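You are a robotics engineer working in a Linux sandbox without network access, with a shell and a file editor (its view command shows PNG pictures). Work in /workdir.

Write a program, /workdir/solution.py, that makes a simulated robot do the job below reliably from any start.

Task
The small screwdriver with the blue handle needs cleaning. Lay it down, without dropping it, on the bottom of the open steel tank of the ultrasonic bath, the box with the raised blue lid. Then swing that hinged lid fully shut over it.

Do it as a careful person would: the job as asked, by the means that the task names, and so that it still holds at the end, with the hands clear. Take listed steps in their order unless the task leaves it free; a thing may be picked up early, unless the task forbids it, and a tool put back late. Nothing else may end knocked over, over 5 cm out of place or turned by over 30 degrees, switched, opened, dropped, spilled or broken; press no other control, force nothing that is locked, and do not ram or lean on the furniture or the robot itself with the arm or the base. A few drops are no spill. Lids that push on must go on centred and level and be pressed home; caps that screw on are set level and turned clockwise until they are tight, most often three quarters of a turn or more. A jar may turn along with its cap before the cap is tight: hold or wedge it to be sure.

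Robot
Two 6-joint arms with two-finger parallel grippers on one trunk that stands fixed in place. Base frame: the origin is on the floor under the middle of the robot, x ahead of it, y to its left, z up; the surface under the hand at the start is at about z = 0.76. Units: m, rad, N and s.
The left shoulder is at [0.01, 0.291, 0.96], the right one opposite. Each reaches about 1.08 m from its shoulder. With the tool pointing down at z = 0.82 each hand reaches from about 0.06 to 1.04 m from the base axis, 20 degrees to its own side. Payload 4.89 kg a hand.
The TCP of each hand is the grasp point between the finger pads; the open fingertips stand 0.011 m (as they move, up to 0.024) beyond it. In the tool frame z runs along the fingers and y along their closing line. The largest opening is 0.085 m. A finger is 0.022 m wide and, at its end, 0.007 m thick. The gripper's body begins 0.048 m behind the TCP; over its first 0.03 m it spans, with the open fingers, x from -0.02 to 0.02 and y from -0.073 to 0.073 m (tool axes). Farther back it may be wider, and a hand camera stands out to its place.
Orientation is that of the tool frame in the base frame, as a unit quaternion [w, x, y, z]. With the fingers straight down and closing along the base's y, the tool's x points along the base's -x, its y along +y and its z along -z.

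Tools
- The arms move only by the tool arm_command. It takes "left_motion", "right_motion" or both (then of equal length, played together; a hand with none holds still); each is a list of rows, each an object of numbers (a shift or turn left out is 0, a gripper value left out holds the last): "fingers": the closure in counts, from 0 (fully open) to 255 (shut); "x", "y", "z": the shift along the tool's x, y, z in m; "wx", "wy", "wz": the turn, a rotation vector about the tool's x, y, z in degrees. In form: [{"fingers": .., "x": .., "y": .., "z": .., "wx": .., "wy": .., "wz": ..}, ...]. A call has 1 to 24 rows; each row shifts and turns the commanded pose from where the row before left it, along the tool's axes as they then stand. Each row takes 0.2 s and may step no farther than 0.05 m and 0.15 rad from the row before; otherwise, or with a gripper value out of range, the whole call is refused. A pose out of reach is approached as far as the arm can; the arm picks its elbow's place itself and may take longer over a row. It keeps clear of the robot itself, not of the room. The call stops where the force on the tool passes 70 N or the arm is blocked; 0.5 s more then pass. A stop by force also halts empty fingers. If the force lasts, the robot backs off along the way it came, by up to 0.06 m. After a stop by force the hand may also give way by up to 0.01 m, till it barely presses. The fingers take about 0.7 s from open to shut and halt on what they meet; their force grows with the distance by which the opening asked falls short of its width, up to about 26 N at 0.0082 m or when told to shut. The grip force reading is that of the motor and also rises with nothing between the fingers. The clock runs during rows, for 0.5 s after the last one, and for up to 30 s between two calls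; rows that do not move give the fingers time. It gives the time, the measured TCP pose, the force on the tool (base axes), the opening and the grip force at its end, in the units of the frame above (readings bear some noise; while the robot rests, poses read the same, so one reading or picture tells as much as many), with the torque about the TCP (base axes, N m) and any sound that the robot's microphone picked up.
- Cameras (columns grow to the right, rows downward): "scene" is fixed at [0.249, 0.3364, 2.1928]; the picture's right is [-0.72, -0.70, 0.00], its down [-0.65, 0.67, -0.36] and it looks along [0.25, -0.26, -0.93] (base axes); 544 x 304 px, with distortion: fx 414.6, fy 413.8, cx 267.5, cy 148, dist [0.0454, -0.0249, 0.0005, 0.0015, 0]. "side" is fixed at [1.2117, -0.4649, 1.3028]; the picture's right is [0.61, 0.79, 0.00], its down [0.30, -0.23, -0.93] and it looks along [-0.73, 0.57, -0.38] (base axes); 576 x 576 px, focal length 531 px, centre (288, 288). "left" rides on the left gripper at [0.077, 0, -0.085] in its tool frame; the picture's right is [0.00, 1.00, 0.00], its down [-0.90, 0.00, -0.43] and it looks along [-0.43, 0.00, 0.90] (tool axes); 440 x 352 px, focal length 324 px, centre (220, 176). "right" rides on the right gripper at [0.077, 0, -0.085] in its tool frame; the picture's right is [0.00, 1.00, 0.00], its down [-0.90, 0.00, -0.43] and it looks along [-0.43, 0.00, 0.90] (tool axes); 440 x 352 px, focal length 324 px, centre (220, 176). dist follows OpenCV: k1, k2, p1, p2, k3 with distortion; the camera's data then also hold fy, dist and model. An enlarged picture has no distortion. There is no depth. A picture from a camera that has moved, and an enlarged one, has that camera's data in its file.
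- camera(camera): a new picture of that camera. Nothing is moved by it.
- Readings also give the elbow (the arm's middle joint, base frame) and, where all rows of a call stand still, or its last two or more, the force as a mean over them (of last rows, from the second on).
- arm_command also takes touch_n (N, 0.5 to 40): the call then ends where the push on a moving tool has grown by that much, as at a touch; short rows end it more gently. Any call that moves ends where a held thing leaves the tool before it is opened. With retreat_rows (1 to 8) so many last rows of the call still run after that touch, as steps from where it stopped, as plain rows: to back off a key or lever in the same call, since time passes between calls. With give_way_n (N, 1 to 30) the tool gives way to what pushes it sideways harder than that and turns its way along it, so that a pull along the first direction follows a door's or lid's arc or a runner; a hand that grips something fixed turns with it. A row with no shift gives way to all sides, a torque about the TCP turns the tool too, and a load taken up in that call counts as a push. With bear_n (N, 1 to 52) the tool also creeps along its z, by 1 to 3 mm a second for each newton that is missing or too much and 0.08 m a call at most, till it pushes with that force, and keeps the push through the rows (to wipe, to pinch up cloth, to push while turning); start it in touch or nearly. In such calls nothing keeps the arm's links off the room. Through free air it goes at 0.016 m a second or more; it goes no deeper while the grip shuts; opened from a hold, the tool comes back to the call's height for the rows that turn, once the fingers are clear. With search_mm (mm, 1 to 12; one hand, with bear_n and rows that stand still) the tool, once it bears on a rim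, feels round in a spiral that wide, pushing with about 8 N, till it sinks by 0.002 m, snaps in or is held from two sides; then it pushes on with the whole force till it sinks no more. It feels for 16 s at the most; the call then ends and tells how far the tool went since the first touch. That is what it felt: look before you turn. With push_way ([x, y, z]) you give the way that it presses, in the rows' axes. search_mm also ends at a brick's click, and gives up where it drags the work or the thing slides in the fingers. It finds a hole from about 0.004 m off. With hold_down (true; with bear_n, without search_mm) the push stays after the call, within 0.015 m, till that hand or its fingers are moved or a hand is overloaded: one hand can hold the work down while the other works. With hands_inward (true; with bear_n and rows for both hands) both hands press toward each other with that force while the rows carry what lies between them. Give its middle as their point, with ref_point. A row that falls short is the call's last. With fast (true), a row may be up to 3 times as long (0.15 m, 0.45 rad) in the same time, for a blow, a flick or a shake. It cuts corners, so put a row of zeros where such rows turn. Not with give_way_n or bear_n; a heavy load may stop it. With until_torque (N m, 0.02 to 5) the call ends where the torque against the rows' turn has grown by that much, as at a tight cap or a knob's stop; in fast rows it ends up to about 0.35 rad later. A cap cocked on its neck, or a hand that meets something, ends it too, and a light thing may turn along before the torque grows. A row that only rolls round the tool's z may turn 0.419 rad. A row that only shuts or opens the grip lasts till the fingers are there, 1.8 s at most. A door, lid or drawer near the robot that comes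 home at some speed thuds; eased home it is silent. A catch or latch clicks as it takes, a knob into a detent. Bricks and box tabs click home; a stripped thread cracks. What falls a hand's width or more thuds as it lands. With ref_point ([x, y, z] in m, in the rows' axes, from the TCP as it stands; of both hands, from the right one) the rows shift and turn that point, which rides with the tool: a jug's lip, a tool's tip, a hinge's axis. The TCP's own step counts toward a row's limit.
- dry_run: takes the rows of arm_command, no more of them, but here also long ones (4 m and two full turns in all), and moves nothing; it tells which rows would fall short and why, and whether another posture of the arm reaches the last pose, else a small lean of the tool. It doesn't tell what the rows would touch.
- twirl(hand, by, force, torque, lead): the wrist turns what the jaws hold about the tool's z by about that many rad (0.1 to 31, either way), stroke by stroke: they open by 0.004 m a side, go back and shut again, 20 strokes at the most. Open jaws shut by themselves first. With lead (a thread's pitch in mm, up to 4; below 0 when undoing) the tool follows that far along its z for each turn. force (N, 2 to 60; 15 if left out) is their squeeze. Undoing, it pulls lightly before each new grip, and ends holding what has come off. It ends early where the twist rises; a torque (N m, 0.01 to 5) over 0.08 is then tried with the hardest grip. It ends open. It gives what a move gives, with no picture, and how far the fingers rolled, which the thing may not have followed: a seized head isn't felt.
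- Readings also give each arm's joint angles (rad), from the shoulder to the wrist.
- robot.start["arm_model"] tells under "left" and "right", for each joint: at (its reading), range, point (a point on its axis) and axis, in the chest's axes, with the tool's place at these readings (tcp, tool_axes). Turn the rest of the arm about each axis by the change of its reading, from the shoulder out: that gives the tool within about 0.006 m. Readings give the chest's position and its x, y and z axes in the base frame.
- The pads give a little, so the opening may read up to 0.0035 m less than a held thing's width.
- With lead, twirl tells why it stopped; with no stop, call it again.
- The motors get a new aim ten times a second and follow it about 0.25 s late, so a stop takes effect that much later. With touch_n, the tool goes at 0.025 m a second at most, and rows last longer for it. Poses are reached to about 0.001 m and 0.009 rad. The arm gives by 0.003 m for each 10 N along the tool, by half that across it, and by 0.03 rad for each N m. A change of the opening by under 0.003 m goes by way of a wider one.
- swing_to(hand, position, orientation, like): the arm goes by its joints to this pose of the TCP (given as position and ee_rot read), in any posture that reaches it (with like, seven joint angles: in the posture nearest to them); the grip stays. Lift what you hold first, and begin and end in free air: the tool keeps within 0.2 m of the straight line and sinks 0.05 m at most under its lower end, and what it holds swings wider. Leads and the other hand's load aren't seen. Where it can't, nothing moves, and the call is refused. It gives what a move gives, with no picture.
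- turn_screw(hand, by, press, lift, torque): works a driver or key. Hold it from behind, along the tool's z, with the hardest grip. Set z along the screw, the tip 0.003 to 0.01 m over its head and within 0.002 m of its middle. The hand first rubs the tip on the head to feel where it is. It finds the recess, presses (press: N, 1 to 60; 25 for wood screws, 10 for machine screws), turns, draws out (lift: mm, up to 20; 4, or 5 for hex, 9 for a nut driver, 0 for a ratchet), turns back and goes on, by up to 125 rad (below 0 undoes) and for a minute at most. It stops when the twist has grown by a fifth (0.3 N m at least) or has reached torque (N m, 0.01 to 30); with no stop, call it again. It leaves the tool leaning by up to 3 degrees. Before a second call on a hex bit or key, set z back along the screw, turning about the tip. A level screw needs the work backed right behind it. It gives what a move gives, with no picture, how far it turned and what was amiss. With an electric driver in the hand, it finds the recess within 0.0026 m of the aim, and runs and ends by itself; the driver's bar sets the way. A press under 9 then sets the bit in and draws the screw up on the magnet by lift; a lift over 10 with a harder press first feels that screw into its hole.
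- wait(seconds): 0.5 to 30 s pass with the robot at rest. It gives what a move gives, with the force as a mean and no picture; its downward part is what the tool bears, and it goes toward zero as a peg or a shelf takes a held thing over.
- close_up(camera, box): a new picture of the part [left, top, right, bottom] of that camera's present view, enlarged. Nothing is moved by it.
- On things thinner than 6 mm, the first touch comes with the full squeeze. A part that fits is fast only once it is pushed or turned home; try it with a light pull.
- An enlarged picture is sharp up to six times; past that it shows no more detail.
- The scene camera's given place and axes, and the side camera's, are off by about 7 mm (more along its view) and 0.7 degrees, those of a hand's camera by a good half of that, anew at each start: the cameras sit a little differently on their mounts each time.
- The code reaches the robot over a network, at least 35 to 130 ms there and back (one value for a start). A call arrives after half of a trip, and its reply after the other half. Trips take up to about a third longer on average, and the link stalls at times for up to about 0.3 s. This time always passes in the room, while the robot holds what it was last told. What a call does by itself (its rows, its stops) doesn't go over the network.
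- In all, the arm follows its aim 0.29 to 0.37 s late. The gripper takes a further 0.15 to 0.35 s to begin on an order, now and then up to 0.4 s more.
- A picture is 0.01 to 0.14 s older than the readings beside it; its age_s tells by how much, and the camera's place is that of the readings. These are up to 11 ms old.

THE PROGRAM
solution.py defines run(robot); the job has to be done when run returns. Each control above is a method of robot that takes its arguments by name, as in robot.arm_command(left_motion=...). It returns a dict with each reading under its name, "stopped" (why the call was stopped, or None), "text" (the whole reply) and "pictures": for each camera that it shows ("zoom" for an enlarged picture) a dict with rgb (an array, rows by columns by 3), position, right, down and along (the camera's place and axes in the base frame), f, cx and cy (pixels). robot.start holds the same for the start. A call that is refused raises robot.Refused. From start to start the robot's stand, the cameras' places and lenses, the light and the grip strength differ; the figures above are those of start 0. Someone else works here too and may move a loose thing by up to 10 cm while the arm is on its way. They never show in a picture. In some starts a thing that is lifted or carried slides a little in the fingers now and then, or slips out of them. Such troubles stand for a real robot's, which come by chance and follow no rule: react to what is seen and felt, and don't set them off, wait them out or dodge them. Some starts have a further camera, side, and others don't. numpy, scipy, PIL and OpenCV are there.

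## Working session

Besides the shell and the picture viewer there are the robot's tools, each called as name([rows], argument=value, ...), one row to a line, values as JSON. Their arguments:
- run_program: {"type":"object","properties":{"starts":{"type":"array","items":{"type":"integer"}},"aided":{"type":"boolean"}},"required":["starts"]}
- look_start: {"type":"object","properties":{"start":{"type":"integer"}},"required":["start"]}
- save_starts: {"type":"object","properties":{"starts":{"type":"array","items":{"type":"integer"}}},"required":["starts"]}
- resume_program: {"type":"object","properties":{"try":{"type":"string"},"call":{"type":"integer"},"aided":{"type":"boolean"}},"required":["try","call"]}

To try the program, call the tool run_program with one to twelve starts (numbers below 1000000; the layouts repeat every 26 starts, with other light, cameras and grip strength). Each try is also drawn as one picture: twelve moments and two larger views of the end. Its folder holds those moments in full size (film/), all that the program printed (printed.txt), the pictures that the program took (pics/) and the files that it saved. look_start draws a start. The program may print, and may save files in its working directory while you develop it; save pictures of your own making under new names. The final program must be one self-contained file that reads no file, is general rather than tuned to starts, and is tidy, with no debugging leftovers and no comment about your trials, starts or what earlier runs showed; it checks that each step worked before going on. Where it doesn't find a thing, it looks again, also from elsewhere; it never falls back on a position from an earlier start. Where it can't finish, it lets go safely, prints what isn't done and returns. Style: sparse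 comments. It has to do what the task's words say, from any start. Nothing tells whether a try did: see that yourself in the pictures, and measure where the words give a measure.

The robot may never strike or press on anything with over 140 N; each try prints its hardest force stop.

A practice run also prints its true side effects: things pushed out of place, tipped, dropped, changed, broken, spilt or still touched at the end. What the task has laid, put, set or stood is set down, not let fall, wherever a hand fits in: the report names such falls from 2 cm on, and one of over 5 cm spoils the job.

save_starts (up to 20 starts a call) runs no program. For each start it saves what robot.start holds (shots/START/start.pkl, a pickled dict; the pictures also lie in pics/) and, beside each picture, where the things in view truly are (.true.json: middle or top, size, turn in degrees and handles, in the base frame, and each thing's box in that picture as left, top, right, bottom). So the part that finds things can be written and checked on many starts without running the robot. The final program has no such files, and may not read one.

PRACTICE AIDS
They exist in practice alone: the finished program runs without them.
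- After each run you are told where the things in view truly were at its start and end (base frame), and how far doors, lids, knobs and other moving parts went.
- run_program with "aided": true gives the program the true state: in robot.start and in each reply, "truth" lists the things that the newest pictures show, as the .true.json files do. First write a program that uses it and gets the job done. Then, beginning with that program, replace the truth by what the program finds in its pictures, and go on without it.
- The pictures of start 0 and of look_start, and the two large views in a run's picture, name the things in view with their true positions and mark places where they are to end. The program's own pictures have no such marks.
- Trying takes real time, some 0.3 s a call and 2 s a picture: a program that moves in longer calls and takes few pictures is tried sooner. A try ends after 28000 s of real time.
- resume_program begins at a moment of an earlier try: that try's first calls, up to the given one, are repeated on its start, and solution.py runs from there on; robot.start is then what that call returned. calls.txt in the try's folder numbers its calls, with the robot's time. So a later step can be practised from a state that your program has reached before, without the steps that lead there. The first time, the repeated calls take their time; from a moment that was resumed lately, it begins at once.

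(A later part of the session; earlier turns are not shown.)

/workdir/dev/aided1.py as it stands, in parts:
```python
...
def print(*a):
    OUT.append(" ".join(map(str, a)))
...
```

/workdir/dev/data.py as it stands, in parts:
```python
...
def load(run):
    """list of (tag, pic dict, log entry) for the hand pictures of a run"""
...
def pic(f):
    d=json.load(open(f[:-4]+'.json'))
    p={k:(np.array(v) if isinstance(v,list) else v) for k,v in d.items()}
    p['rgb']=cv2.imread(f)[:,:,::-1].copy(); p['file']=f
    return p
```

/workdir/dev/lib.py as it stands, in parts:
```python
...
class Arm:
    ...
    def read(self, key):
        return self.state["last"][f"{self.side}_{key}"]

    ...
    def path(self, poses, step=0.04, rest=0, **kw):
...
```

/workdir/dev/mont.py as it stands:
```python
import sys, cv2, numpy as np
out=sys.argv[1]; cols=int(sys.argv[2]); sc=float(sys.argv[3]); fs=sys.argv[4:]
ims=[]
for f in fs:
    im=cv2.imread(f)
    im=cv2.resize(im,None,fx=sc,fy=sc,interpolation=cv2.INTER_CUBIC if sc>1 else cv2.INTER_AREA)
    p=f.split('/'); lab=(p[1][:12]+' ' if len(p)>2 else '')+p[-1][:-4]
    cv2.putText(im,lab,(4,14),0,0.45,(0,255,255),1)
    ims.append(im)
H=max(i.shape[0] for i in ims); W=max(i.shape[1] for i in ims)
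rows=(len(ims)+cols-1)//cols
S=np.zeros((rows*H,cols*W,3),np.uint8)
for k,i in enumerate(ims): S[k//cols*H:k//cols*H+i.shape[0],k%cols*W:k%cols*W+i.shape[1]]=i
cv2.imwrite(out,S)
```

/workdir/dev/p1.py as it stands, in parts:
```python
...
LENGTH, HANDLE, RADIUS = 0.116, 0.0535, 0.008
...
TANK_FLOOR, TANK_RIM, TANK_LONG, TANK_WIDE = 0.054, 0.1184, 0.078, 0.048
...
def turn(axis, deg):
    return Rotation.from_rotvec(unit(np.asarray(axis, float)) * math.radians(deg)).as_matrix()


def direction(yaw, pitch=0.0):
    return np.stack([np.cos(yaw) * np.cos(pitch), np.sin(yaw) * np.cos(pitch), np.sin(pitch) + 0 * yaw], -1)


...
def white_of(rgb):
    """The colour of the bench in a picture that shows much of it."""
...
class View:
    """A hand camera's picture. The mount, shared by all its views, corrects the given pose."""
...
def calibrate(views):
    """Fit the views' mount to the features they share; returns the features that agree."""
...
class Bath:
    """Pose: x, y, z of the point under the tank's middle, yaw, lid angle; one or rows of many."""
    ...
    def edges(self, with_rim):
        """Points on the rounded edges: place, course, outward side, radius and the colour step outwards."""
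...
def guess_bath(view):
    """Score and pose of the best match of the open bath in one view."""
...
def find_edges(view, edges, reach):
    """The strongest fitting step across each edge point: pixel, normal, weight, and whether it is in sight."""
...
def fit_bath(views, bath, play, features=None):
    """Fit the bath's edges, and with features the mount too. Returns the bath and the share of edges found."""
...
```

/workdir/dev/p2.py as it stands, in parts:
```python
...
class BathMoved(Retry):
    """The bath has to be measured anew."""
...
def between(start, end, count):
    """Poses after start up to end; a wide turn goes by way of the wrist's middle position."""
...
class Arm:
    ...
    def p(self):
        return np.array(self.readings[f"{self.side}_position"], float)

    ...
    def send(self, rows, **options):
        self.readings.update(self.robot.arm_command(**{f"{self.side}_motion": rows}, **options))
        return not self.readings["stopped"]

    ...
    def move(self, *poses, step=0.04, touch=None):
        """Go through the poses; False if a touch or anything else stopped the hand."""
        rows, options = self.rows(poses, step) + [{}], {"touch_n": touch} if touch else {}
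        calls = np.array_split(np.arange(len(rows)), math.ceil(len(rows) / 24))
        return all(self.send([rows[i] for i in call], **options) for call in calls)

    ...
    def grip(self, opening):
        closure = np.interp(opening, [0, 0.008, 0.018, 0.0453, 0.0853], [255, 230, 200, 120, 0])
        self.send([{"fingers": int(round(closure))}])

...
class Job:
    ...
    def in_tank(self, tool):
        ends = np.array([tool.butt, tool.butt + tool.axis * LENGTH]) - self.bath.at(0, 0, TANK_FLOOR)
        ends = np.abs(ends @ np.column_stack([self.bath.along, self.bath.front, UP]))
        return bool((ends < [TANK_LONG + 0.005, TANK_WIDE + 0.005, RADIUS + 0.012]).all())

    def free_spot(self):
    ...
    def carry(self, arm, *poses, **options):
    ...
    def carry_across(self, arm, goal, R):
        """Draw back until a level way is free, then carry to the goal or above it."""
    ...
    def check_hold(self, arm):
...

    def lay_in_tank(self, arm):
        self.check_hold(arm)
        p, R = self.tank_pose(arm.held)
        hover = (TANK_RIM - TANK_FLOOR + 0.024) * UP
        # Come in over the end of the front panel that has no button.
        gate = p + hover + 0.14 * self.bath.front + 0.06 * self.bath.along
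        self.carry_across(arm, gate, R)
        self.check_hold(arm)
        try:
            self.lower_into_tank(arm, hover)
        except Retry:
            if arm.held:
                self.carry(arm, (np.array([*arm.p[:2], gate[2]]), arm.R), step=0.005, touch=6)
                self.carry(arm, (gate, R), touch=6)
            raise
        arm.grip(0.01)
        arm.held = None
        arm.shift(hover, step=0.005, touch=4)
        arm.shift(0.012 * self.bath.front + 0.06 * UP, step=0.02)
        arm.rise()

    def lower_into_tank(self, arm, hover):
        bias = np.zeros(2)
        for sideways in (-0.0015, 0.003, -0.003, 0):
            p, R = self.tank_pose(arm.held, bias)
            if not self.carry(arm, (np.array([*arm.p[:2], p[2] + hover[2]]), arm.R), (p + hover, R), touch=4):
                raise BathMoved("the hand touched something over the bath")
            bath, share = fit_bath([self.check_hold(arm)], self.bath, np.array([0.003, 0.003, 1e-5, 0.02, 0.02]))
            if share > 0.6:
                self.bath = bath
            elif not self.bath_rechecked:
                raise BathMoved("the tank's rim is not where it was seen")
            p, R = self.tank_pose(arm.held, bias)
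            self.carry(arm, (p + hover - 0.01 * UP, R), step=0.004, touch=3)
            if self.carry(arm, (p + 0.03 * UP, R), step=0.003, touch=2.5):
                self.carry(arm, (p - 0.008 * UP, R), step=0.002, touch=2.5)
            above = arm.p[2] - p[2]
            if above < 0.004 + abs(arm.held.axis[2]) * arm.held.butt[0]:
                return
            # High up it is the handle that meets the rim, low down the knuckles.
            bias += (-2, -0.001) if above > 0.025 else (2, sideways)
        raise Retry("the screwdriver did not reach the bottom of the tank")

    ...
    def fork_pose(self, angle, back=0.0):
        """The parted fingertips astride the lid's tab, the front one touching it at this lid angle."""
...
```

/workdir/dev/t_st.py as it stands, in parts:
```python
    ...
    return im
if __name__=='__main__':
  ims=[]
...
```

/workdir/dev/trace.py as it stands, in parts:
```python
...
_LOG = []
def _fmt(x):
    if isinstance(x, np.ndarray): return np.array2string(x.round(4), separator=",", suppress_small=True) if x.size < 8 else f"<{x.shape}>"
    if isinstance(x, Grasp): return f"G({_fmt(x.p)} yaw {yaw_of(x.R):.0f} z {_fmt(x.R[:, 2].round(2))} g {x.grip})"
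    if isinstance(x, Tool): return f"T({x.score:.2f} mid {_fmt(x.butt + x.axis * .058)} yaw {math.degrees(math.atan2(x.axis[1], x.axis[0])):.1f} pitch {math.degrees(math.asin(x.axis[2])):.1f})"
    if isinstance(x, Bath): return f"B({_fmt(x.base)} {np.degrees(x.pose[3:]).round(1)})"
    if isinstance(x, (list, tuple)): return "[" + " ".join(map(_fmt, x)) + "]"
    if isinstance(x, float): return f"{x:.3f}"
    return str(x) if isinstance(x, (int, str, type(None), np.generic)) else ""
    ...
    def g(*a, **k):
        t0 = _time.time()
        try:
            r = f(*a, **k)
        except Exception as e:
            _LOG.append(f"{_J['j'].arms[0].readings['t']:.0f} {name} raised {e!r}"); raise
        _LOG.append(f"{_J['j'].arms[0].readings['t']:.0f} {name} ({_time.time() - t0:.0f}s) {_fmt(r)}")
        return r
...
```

```bash
cd /workdir && python dev/mont.py dev/a.png 3 1 runs/014_start107/pics/091_right.png runs/014_start107/pics/095_right.png runs/014_start107/pics/098_right.png runs/014_start114/pics/111_right.png runs/014_start114/pics/113_right.png runs/014_start114/pics/115_right.png; cat dev/lib.py | head -60; ls dev
```

```text
import math
import numpy as np
import cv2
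from scipy.spatial.transform import Rotation as Rot

DOWN = np.array([[-1.0, 0, 0], [0, 1, 0], [0, 0, -1]])
UP = np.array([0.0, 0, 1])
CAM = np.array([0.077, 0, -0.085])


def turn(axis, deg):
    axis = np.asarray(axis, float)
    return Rot.from_rotvec(axis / np.linalg.norm(axis) * math.radians(deg)).as_matrix()


def heading(deg):
    return np.array([math.cos(math.radians(deg)), math.sin(math.radians(deg)), 0.0])


def counts(opening):
    return int(np.clip(round(np.interp(opening, [0, 0.008, 0.018, 0.0453, 0.0853], [255, 230, 200, 120, 0])), 0, 255))


class Arm:
    def __init__(self, robot, side, state):
        self.robot, self.side, self.state = robot, side, state
        self.aim_p, self.aim_R = self.p, self.R

    def read(self, key):
        return self.state["last"][f"{self.side}_{key}"]

    @property
    def p(self):
        return np.array(self.read("position"), float)

    @property
    def R(self):
        w, x, y, z = self.read("ee_rot")
        return Rot.from_quat([x, y, z, w]).as_matrix()

    def send(self, rows, **kw):
        reply = self.robot.arm_command(**{f"{self.side}_motion": rows}, **kw)
        self.state["last"] = reply
        self.state["hook"](reply)
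        return reply

    def rows(self, poses, step=0.04, spin=0.13):
        rows, p0, R0 = [], self.p, self.R
        for p1, R1 in poses:
            w = Rot.from_matrix(R0.T @ R1).as_rotvec()
            n = max(1, math.ceil(np.linalg.norm(p1 - p0) / step), math.ceil(np.linalg.norm(w) / spin))
            for i in range(n):
                d = (R0 @ Rot.from_rotvec(w * i / n).as_matrix()).T @ (p1 - p0) / n
                rows.append(dict(zip(("x", "y", "z", "wx", "wy", "wz"), map(float, [*d, *np.degrees(w / n)]))))
            p0, R0 = p1, R1
        return rows

    def path(self, poses, step=0.04, rest=0, **kw):
        rows = self.rows(poses, step) + [{}] * rest
        for i in range(0, len(rows), 24):
a.png
aided1.py
aided2.py
b.png
data.py
full.py
kin.py
lib.py
mont.py
p1.py
p2.py
sd.py
sheet.py
stereo.py
summ.py
t_b.py
t_bath.py
t_c.py
t_cal.py
t_col.py
t_g.py
t_h.py
t_learn.py
t_learn2.py
t_sd.py
t_sd2.py
t_sd3.py
t_sd4.py
t_show.py
t_st.py
trace.py
vis.py
x1.py[ WARN:0@0.054] global loadsave.cpp:275 findDecoder imread_('runs/014_start114/pics/111_right.png'): can't open/read file: check file path/integrity
Traceback (most recent call last):
  File "/workdir/dev/mont.py", line 6, in <module>
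    im=cv2.resize(im,None,fx=sc,fy=sc,interpolation=cv2.INTER_CUBIC if sc>1 else cv2.INTER_AREA)
cv2.error: OpenCV(4.12.0) /io/opencv/modules/imgproc/src/resize.cpp:4208: error: (-215:Assertion failed) !ssize.empty() in function 'resize'
```

View /workdir/dev/a.png

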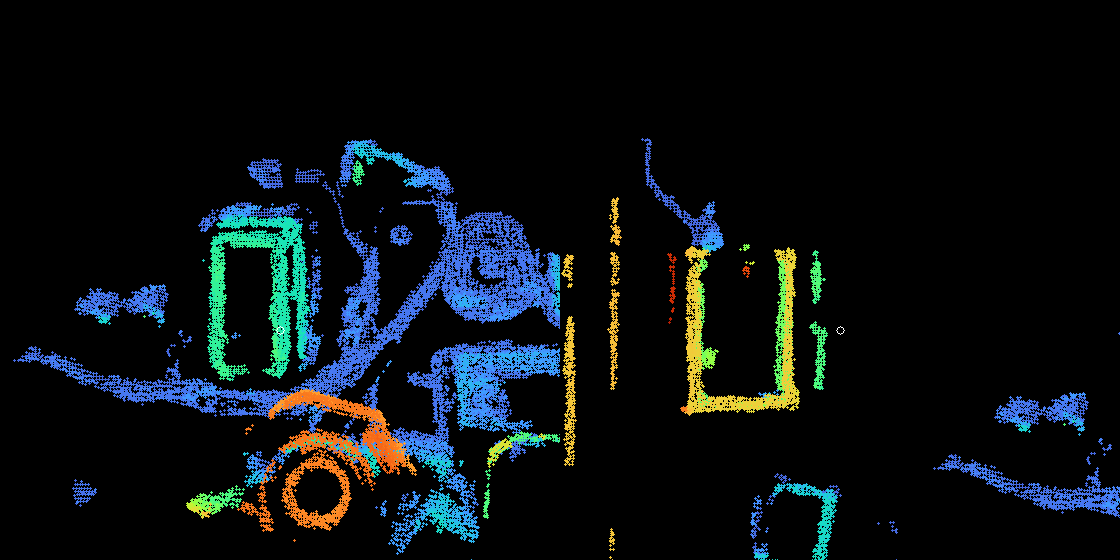

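```bash
cd /workdir && python dev/mont.py dev/a.png 3 1 runs/014_start107/pics/{091,095,098,111,113,115}_right.png
```

```text
(no output)
```

View /workdir/dev/a.png

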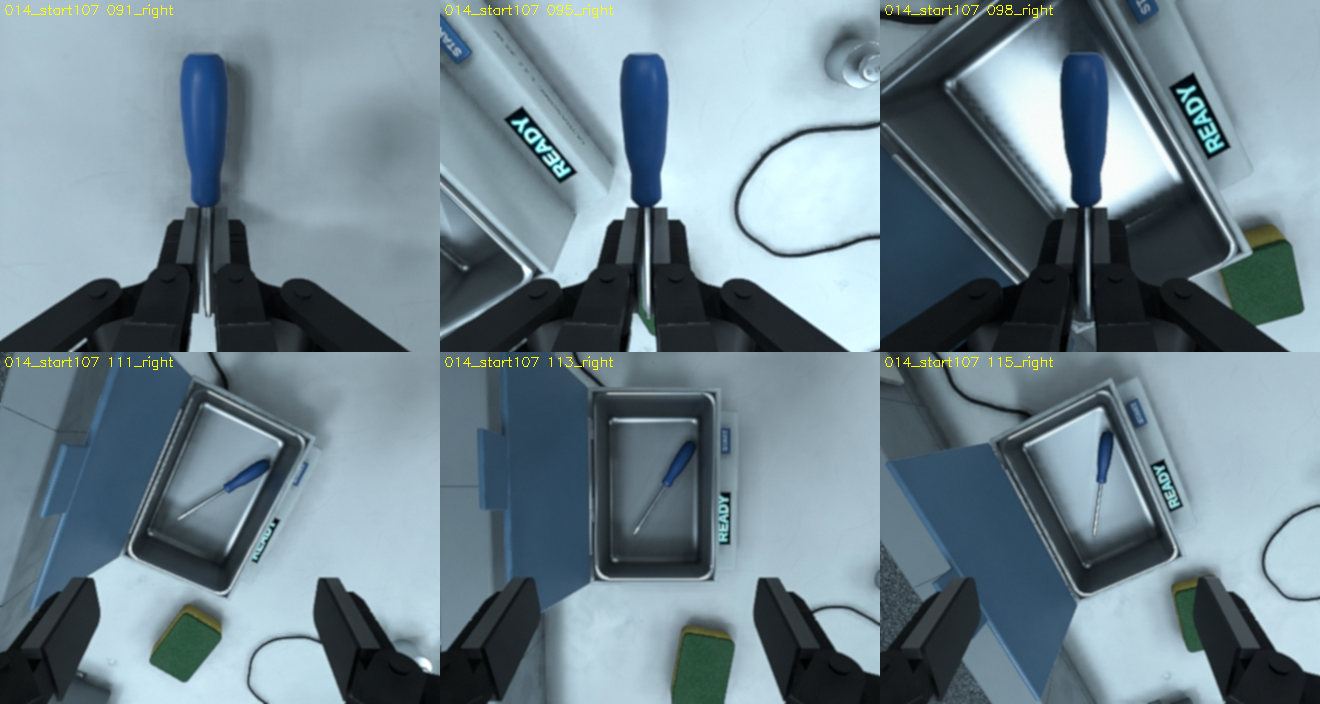

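```bash
cd /workdir && cat > dev/x_lid.py <<'EOF'

def run(robot):
    job = Job(robot)
    arm = job.placer = job.arms[1]
    job.bath = Bath([0.5604, -0.2073, 0.761, math.radians(-0.1), math.radians(100.3)])
    def lid():
        r = robot.camera(camera="scene")
        return [round(t.get("turned to", t.get("turn", 0)) or 0, 2) if False else {k: v for k, v in t.items() if k not in ("box", "size", "handles")} for t in r["truth"] if t["name"] == "bath lid"]
    print(lid())
    for hi in np.arange(2, -1.2, -0.4):
        arm.move(*map(job.fork_pose, np.linspace(hi, hi - 0.4, 4)[1:]), touch=6)
        print(round(hi - 0.4, 1), arm.p, (arm.p - job.fork_pose(hi - 0.4)[0]).round(4), [l for l in arm.readings["text"].split("\n") if "heard" in l], np.round(arm.readings["right_joint angles"], 2), lid())
EOF
cat dev/p1.py dev/p2.py dev/x_lid.py > solution.py
```

```text
(no output)
```

resume_program(try="runs/014_start107", call=101, aided=true)

```text
start 107: the program ran to its end; ended at 276 s after 17 calls; force stops 0; side effects: none; picture: runs/015_start107/film.png
truly, at the start (base frame, m): stubby screwdriver middle [0.744, 0.389, 0.768], turned 142.0 degrees; bath tank top [0.56, -0.208, 0.814], turned -180.0 degrees; bath lid middle [0.56, -0.277, 0.941], turned to 100.0 degrees (shut 0.0, open 100.0); ultrasonic bath middle [0.56, -0.191, 0.82], turned -180.0 degrees; start button middle [0.505, -0.132, 0.813], slid to -0.0 (shut 0.0, open 0.002); ultrasonic bath plug middle [0.33, -0.338, 0.84], turned -180.0 degrees
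truly, at the end (base frame, m): stubby screwdriver middle [0.56, -0.201, 0.822], turned -33.0 degrees; bath tank top [0.56, -0.208, 0.814], turned -180.0 degrees; bath lid middle [0.56, -0.205, 0.883], turned to -0.0 degrees (shut 0.0, open 100.0); start button middle [0.505, -0.132, 0.813], slid to -0.0 (shut 0.0, open 0.002); ultrasonic bath middle [0.56, -0.191, 0.82], turned -180.0 degrees; sponge middle [0.78, -0.15, 0.776]; test weight middle [0.67, 0.09, 0.781], turned -90.0 degrees; ultrasonic bath cord middle [0.389, -0.293, 0.771]; measuring jug middle [0.29, -0.19, 0.832], turned 90.0 degrees; test weight middle [0.67, 0.145, 0.787], turned -90.0 degrees; ultrasonic bath plug middle [0.33, -0.338, 0.84], turned -180.0 degrees; test lead middle [0.803, 0.144, 0.764]; test lead socket middle [0.506, 0.418, 0.78], turned -30.0 degrees; phone middle [0.655, 0.265, 0.797], turned 90.0 degrees; charging button middle [0.571, 0.312, 0.794], slid to -0.0 (shut 0.0, open 0.002); charging power bank middle [0.641, 0.273, 0.776], turned 90.0 degrees
truly, parts that move: bath lid turns from 0 (shut) to 100 (open) degrees: 100 at the start, 0 to 100 on the way, -0 at the end; start button slides from 0 (shut) to 2 (open) mm: -0 at the start, -0 to -0 on the way, -0 at the end; charging button slides from 0 (shut) to 2 (open) mm: -0 at the start, -0 to -0 on the way, -0 at the end; esc key slides from 0 (shut) to 3 (open) mm: -0 at the start, -0 to -0 on the way, -0 at the end; ordinal key slides from 0 (shut) to 3 (open) mm: -0 at the start, -0 to -0 on the way, -0 at the end; tab key slides from 0 (shut) to 3 (open) mm: -0 at the start, -0 to -0 on the way, -0 at the end; shift key slides from 0 (shut) to 3 (open) mm: -0 at the start, -0 to -0 on the way, -0 at the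 end; ctrl key slides from 0 (shut) to 3 (open) mm: -0 at the start, -0 to -0 on the way, -0 at the end
[{'name': 'bath lid', 'centre': [0.56, -0.205, 0.886], 'moves': 'turns', 'axis': [1.0, 0.0, 0.0], 'pivot': [0.56, -0.266, 0.882], 'now': 2.7, 'shut_open': [0.0, 100.0]}]
1.6 [ 0.5605 -0.1251  0.9044] [-0.      0.0005 -0.0007] [] [0.6  0.72 0.   1.34 1.29 2.37 0.93] [{'name': 'bath lid', 'centre': [0.56, -0.205, 0.885], 'moves': 'turns', 'axis': [1.0, 0.0, 0.0], 'pivot': [0.56, -0.266, 0.882], 'now': 1.7, 'shut_open': [0.0, 100.0]}]
1.2 [ 0.56   -0.1258  0.9046] [-0.0005 -0.0003  0.0004] [] [0.6  0.72 0.   1.34 1.29 2.37 0.94] [{'name': 'bath lid', 'centre': [0.56, -0.205, 0.885], 'moves': 'turns', 'axis': [1.0, 0.0, 0.0], 'pivot': [0.56, -0.266, 0.882], 'now': 1.8, 'shut_open': [0.0, 100.0]}]
0.8 [ 0.5608 -0.1262  0.9038] [ 0.0003 -0.0007  0.0006] [] [0.6  0.72 0.   1.34 1.28 2.37 0.95] [{'name': 'bath lid', 'centre': [0.56, -0.205, 0.884], 'moves': 'turns', 'axis': [1.0, 0.0, 0.0], 'pivot': [0.56, -0.266, 0.882], 'now': 1.6, 'shut_open': [0.0, 100.0]}]
0.4 [ 0.5605 -0.1251  0.9012] [-0.      0.0004 -0.0011] [] [0.6  0.72 0.   1.34 1.29 2.37 0.93] [{'name': 'bath lid', 'centre': [0.56, -0.205, 0.883], 'moves': 'turns', 'axis': [1.0, 0.0, 0.0], 'pivot': [0.56, -0.266, 0.882], 'now': 0.2, 'shut_open': [0.0, 100.0]}]
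0.0 [ 0.5601 -0.1256  0.9011] [-0.0004 -0.0001 -0.0003] [] [0.6  0.73 0.   1.34 1.28 2.37 0.95] [{'name': 'bath lid', 'centre': [0.56, -0.205, 0.883], 'moves': 'turns', 'axis': [1.0, 0.0, 0.0], 'pivot': [0.56, -0.266, 0.882], 'now': 0.4, 'shut_open': [0.0, 100.0]}]
-0.4 [ 0.5608 -0.1257  0.9003] [ 0.0003 -0.0002 -0.0001] [] [0.6  0.72 0.   1.35 1.3  2.37 0.94] [{'name': 'bath lid', 'centre': [0.56, -0.205, 0.883], 'moves': 'turns', 'axis': [1.0, 0.0, 0.0], 'pivot': [0.56, -0.266, 0.882], 'now': 0.0, 'shut_open': [0.0, 100.0]}]
-0.8 [ 0.5602 -0.1252  0.8992] [-0.0003  0.0003 -0.0003] [] [0.6  0.72 0.   1.35 1.3  2.37 0.93] [{'name': 'bath lid', 'centre': [0.56, -0.205, 0.883], 'moves': 'turns', 'axis': [1.0, 0.0, 0.0], 'pivot': [0.56, -0.266, 0.882], 'now': -0.0, 'shut_open': [0.0, 100.0]}]
-1.2 [ 0.5606 -0.1246  0.8992] [0.0001 0.0009 0.0006] [] [0.6  0.73 0.   1.34 1.29 2.37 0.95] [{'name': 'bath lid', 'centre': [0.56, -0.205, 0.883], 'moves': 'turns', 'axis': [1.0, 0.0, 0.0], 'pivot': [0.56, -0.266, 0.882], 'now': -0.0, 'shut_open': [0.0, 100.0]}]
```

```bash
cd /workdir && cat dev/full.py | head -5; sed -n 1,40p dev/data.py; cat runs/014_start107/pics/095_right.json
```

```text
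"""Lay the blue-handled screwdriver in the ultrasonic bath and shut the lid over it."""
import math
from collections import namedtuple
from itertools import product

import json, glob, numpy as np, cv2, os
def load(run):
    """list of (tag, pic dict, log entry) for the hand pictures of a run"""
    log=json.load(open(f'{run}/log.json'))
    files=[f for f in sorted(glob.glob(f'{run}/pics/*.png')) if not os.path.basename(f).startswith('000')]
    ent=[e for e in log[1:] if e['pics']]
    out=[]
    for f,e in zip(files,ent):
        out.append((e['tag'],pic(f),e))
    return out
def pic(f):
    d=json.load(open(f[:-4]+'.json'))
    p={k:(np.array(v) if isinstance(v,list) else v) for k,v in d.items()}
    p['rgb']=cv2.imread(f)[:,:,::-1].copy(); p['file']=f
    return p
{"position": [0.5656, -0.0225, 1.0206], "right": [0.5408, 0.8411, 0.0025], "down": [0.7586, -0.4891, 0.4304], "along": [0.3633, -0.2308, -0.9027], "f": 323.9, "cx": 220.0, "cy": 176.0, "age_s": 0.084}
```

```bash
cd /workdir && cat > dev/t_gate.py <<'EOF'
import sys, glob; sys.path.insert(0,'dev')
from data import pic
exec(open('dev/p1.py').read()); exec(open('dev/p2.py').read())
from multiprocessing import Pool
def one(run):
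    fs=[f for f in sorted(glob.glob(run+'/pics/*_right.png')) if '/000_' not in f]
    P=[pic(f) for f in fs]
    mount=np.zeros(6); white=white_of(P[0]['rgb'])
    V=[View(p,mount,white,0.0853) for p in P[:8]]
    _,bath=max((guess_bath(v) for v in V[:3]),key=lambda g:g[0])
    feats=calibrate(V); bath,share=fit_bath(V,bath,np.array([0.02,0.02,0.002,0.1,0.1]),feats)
    gate=View(P[14],mount,white,0.005)
    def rim(b):
        _,_,w,ins=find_edges(gate,b.edges(True),0.002)
        return int((w>0.2).sum()),int(ins.sum())
    rng=np.random.default_rng(0)
    moved=[rim(Bath(bath.pose+np.r_[direction(rng.uniform(0,6.3))*rng.uniform(.01,.1),0,0])) for _ in range(200)]
    r=np.array([a/max(b,1) for a,b in moved])
    return run[-3:],rim(bath),np.percentile(r,[50,75,90]).round(2)
if __name__=='__main__':
    cv2.setNumThreads(1)
    with Pool(4) as p:
        for r in p.map(one,sorted(glob.glob('runs/014_*'))): print(r)
EOF
nproc; time OMP_NUM_THREADS=1 python dev/t_gate.py
```

```text
2
('104', (4, 4), array([0.  , 0.33, 0.75]))
('105', (4, 4), array([0.  , 0.38, 0.82]))
('106', (3, 3), array([0.  , 0.33, 1.  ]))
('107', (4, 4), array([0.  , 0.23, 0.67]))
('108', (3, 3), array([0.  , 0.15, 0.9 ]))
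('109', (4, 4), array([0.  , 0.33, 0.79]))
('110', (4, 4), array([0.  , 0.33, 0.75]))
('111', (4, 4), array([0.  , 0.33, 0.85]))
('112', (4, 4), array([0.  , 0.27, 0.75]))
('113', (4, 4), array([0.  , 0.4 , 0.86]))
('114', (3, 3), array([0.  , 0.5 , 0.88]))
('115', (3, 3), array([0.  , 0.33, 0.67]))
real	0m29.831s
user	0m55.571s
sys	0m2.163s
```

```bash
cd /workdir && python - <<'EOF'
s=open('dev/p2.py').read()
def rep(old,new):
    global s
    assert s.count(old)==1,old
    s=s.replace(old,new)
rep("""        return bool((ends < [TANK_LONG + 0.005, TANK_WIDE + 0.005, RADIUS + 0.012]).all())
""","""        # The thin tip's height is hard to see against the steel.
        return bool((ends < [(TANK_LONG + 0.005, TANK_WIDE + 0.005, height) for height in (0.02, 0.04)]).all())
""")
rep("""    def lay_in_tank(self, arm):
""","""    def check_bath(self, view):
        bath, share = fit_bath([view], self.bath, np.array([0.003, 0.003, 1e-5, 0.02, 0.02]))
        if share <= 0.6 and not self.bath_rechecked:
            raise BathMoved("the bath is not where it was seen")
        return bath if share > 0.6 else self.bath

    def lay_in_tank(self, arm):
""")
rep("""        self.carry_across(arm, gate, R)
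        self.check_hold(arm)
        try:
""","""        self.carry_across(arm, gate, turn(self.bath.along, -30) @ R)
        self.check_bath(self.check_hold(arm))
        self.carry(arm, (arm.p, R), touch=4)
        try:
""")
rep("""            bath, share = fit_bath([self.check_hold(arm)], self.bath, np.array([0.003, 0.003, 1e-5, 0.02, 0.02]))
            if share > 0.6:
                self.bath = bath
            elif not self.bath_rechecked:
                raise BathMoved("the tank's rim is not where it was seen")
""","""            self.bath = self.check_bath(self.check_hold(arm))
""")
open('dev/p2.py','w').write(s)
EOF
python - <<'EOF'
import pickle,numpy as np,os
os.chdir('/workdir')
exec(open('dev/p1.py').read())
print(turn([1,0,0],-30)@np.array([0,0,-1.]))
keys={}
for n in range(26):
    try: d=pickle.load(open(f'shots/{n}/start.pkl','rb'))
    except Exception as e: print(n,e); continue
    keys[n]=tuple(round(float(x),2) for x in list(d['left_position'][:2])+list(d['right_position'][:2]))
print(keys, len(set(keys.values())))
EOF
```

```text
[ 0.        -0.5       -0.8660254]
{0: (0.46, 0.12, 0.49, -0.27), 1: (0.38, 0.07, 0.45, -0.33), 2: (0.47, 0.07, 0.53, -0.34), 3: (0.46, 0.11, 0.49, -0.27), 4: (0.47, 0.07, 0.46, -0.32), 5: (0.47, 0.04, 0.59, -0.48), 6: (0.45, 0.15, 0.5, -0.26), 7: (0.47, 0.09, 0.48, -0.42), 8: (0.46, 0.12, 0.56, -0.33), 9: (0.46, 0.1, 0.49, -0.27), 10: (0.47, 0.08, 0.44, -0.41), 11: (0.54, 0.14, 0.58, -0.46), 12: (0.38, 0.07, 0.57, -0.54), 13: (0.38, 0.07, 0.45, -0.33), 14: (0.39, 0.04, 0.43, -0.36), 15: (0.47, 0.04, 0.48, -0.29), 16: (0.39, 0.03, 0.56, -0.52), 17: (0.46, 0.1, 0.53, -0.41), 18: (0.47, 0.0, 0.51, -0.45), 19: (0.46, 0.12, 0.49, -0.37), 20: (0.47, 0.08, 0.5, -0.39), 21: (0.54, 0.15, 0.56, -0.38), 22: (0.39, 0.03, 0.44, -0.35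), 23: (0.39, 0.03, 0.47, -0.3), 24: (0.39, 0.03, 0.47, -0.31), 25: (0.46, 0.1, 0.55, -0.39)} 25
```

```bash
cd /workdir && cat > dev/stress.py <<'EOF'


# ---- dev stress harness (not part of the final program)
_KEYS = {(0.46, 0.12, 0.49, -0.27): 0, (0.38, 0.07, 0.45, -0.33): 1, (0.47, 0.07, 0.53, -0.34): 2, (0.46, 0.11, 0.49, -0.27): 3, (0.47, 0.07, 0.46, -0.32): 4, (0.47, 0.04, 0.59, -0.48): 5, (0.45, 0.15, 0.5, -0.26): 6, (0.47, 0.09, 0.48, -0.42): 7, (0.46, 0.12, 0.56, -0.33): 8, (0.46, 0.1, 0.49, -0.27): 9, (0.47, 0.08, 0.44, -0.41): 10, (0.54, 0.14, 0.58, -0.46): 11, (0.38, 0.07, 0.57, -0.54): 12, (0.39, 0.04, 0.43, -0.36): 14, (0.47, 0.04, 0.48, -0.29): 15, (0.39, 0.03, 0.56, -0.52): 16, (0.46, 0.1, 0.53, -0.41): 17, (0.47, 0.0, 0.51, -0.45): 18, (0.46, 0.12, 0.49, -0.37): 19, (0.47, 0.08, 0.5, -0.39): 20, (0.54, 0.15, 0.56, -0.38): 21, (0.39, 0.03, 0.44, -0.35): 22, (0.39, 0.03, 0.47, -0.3): 23, (0.39, 0.03, 0.47, -0.31): 24, (0.46, 0.1, 0.55, -0.39): 25}
# start: (kind, side, nth carry of that side, fraction, extra)
_PLAN = {0: ("drop", "left", 2, 0.3), 1: ("drop", "left", 3, 0.02), 2: ("drop", "left", 3, 0.25), 3: ("drop", "left", 3, 0.45), 4: ("drop", "left", 3, 0.7),
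         5: ("drop", "right", 2, 0.6), 6: ("drop", "right", 3, 0.6), 7: ("drop", "right", 4, 0.5), 8: ("drop", "right", 5, 0.4), 9: ("drop", "right", 6, 0.5),
         10: ("bath", (0.02, -0.06)), 11: ("loosen", "right", 3, 0.5, 240), 12: ("loosen", "left", 3, 0.5, 0),
         14: ("drop", "left", 3, 0.12), 15: ("drop", "left", 3, 0.35), 16: ("drop", "left", 3, 0.55), 17: ("drop", "left", 2, 0.7), 18: ("drop", "right", 5, 0.6),
         19: ("drop", "right", 5, 0.2), 20: ("loosen", "right", 3, 0.5, 239), 21: ("loosen", "right", 5, 0.9, 241), 22: ("tool", (-0.03, 0.03)), 23: ("bath", (-0.012, 0.008)), 24: ("drop", "left", 3, 0.2), 25: ("drop", "right", 3, 0.85)}
_S = {}
_carry = Job.carry
def _c(self, arm, *poses, **options):
    plan = _S["plan"]
    _S[arm.side] = _S.get(arm.side, 0) + 1
    if plan[0] in ("drop", "loosen") and plan[1] == arm.side and _S[arm.side] == plan[2]:
        part = between((arm.p, arm.R), poses[-1], 100)[max(int(plan[3] * 100) - 1, 0)]
        arm.move(part, **options)
        if plan[0] == "drop":
            arm.grip(arm.opening + 0.008); arm.send([{}, {}])
        else:
            c = plan[4] or int(np.interp(arm.opening + 0.0008, [0, 0.008, 0.018, 0.0453, 0.0853], [255, 230, 200, 120, 0]))
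            arm.send([{"fingers": c}])
        arm.grip(0)
        truth = arm.robot.camera(camera=arm.side)["truth"] + arm.robot.camera(camera="scene")["truth"]
        _LOG.append(f"** {plan} at {_fmt(arm.p)} open {arm.opening} -> {[{k: v for k, v in t.items() if k not in ('box', 'size', 'handles', 'name')} for t in truth if 'stubby' in t['name']][:1]}")
        poses = poses[-1:]
    return _carry(self, arm, *poses, **options)
Job.carry = _c
_fb = Job.find_bath
def _f(self):
    _fb(self)
    if _S["plan"][0] == "bath" and not _S.get("done"):
        _S["done"] = True
        self.bath = Bath(self.bath.pose + [*_S["plan"][1], 0, 0, 0])
Job.find_bath = _f
_ft = Job.find_tool
def _t(self, place):
    t = _ft(self, place)
    if _S["plan"][0] == "tool" and self.spot is not None and not _S.get("done"):
        _S["done"] = True
        t = t._replace(butt=t.butt + [*_S["plan"][1], 0])
    return t
Job.find_tool = _t
_run2 = run
def run(robot):
    _S.clear()
    d = robot.start
    _S["plan"] = _PLAN[_KEYS[tuple(round(float(x), 2) for x in list(d["left_position"][:2]) + list(d["right_position"][:2]))]]
    print(_S["plan"])
    _run2(robot)
EOF
cat dev/p1.py dev/p2.py dev/trace.py dev/stress.py > solution.py && python -c "import solution"
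```

```text
(no output)
```

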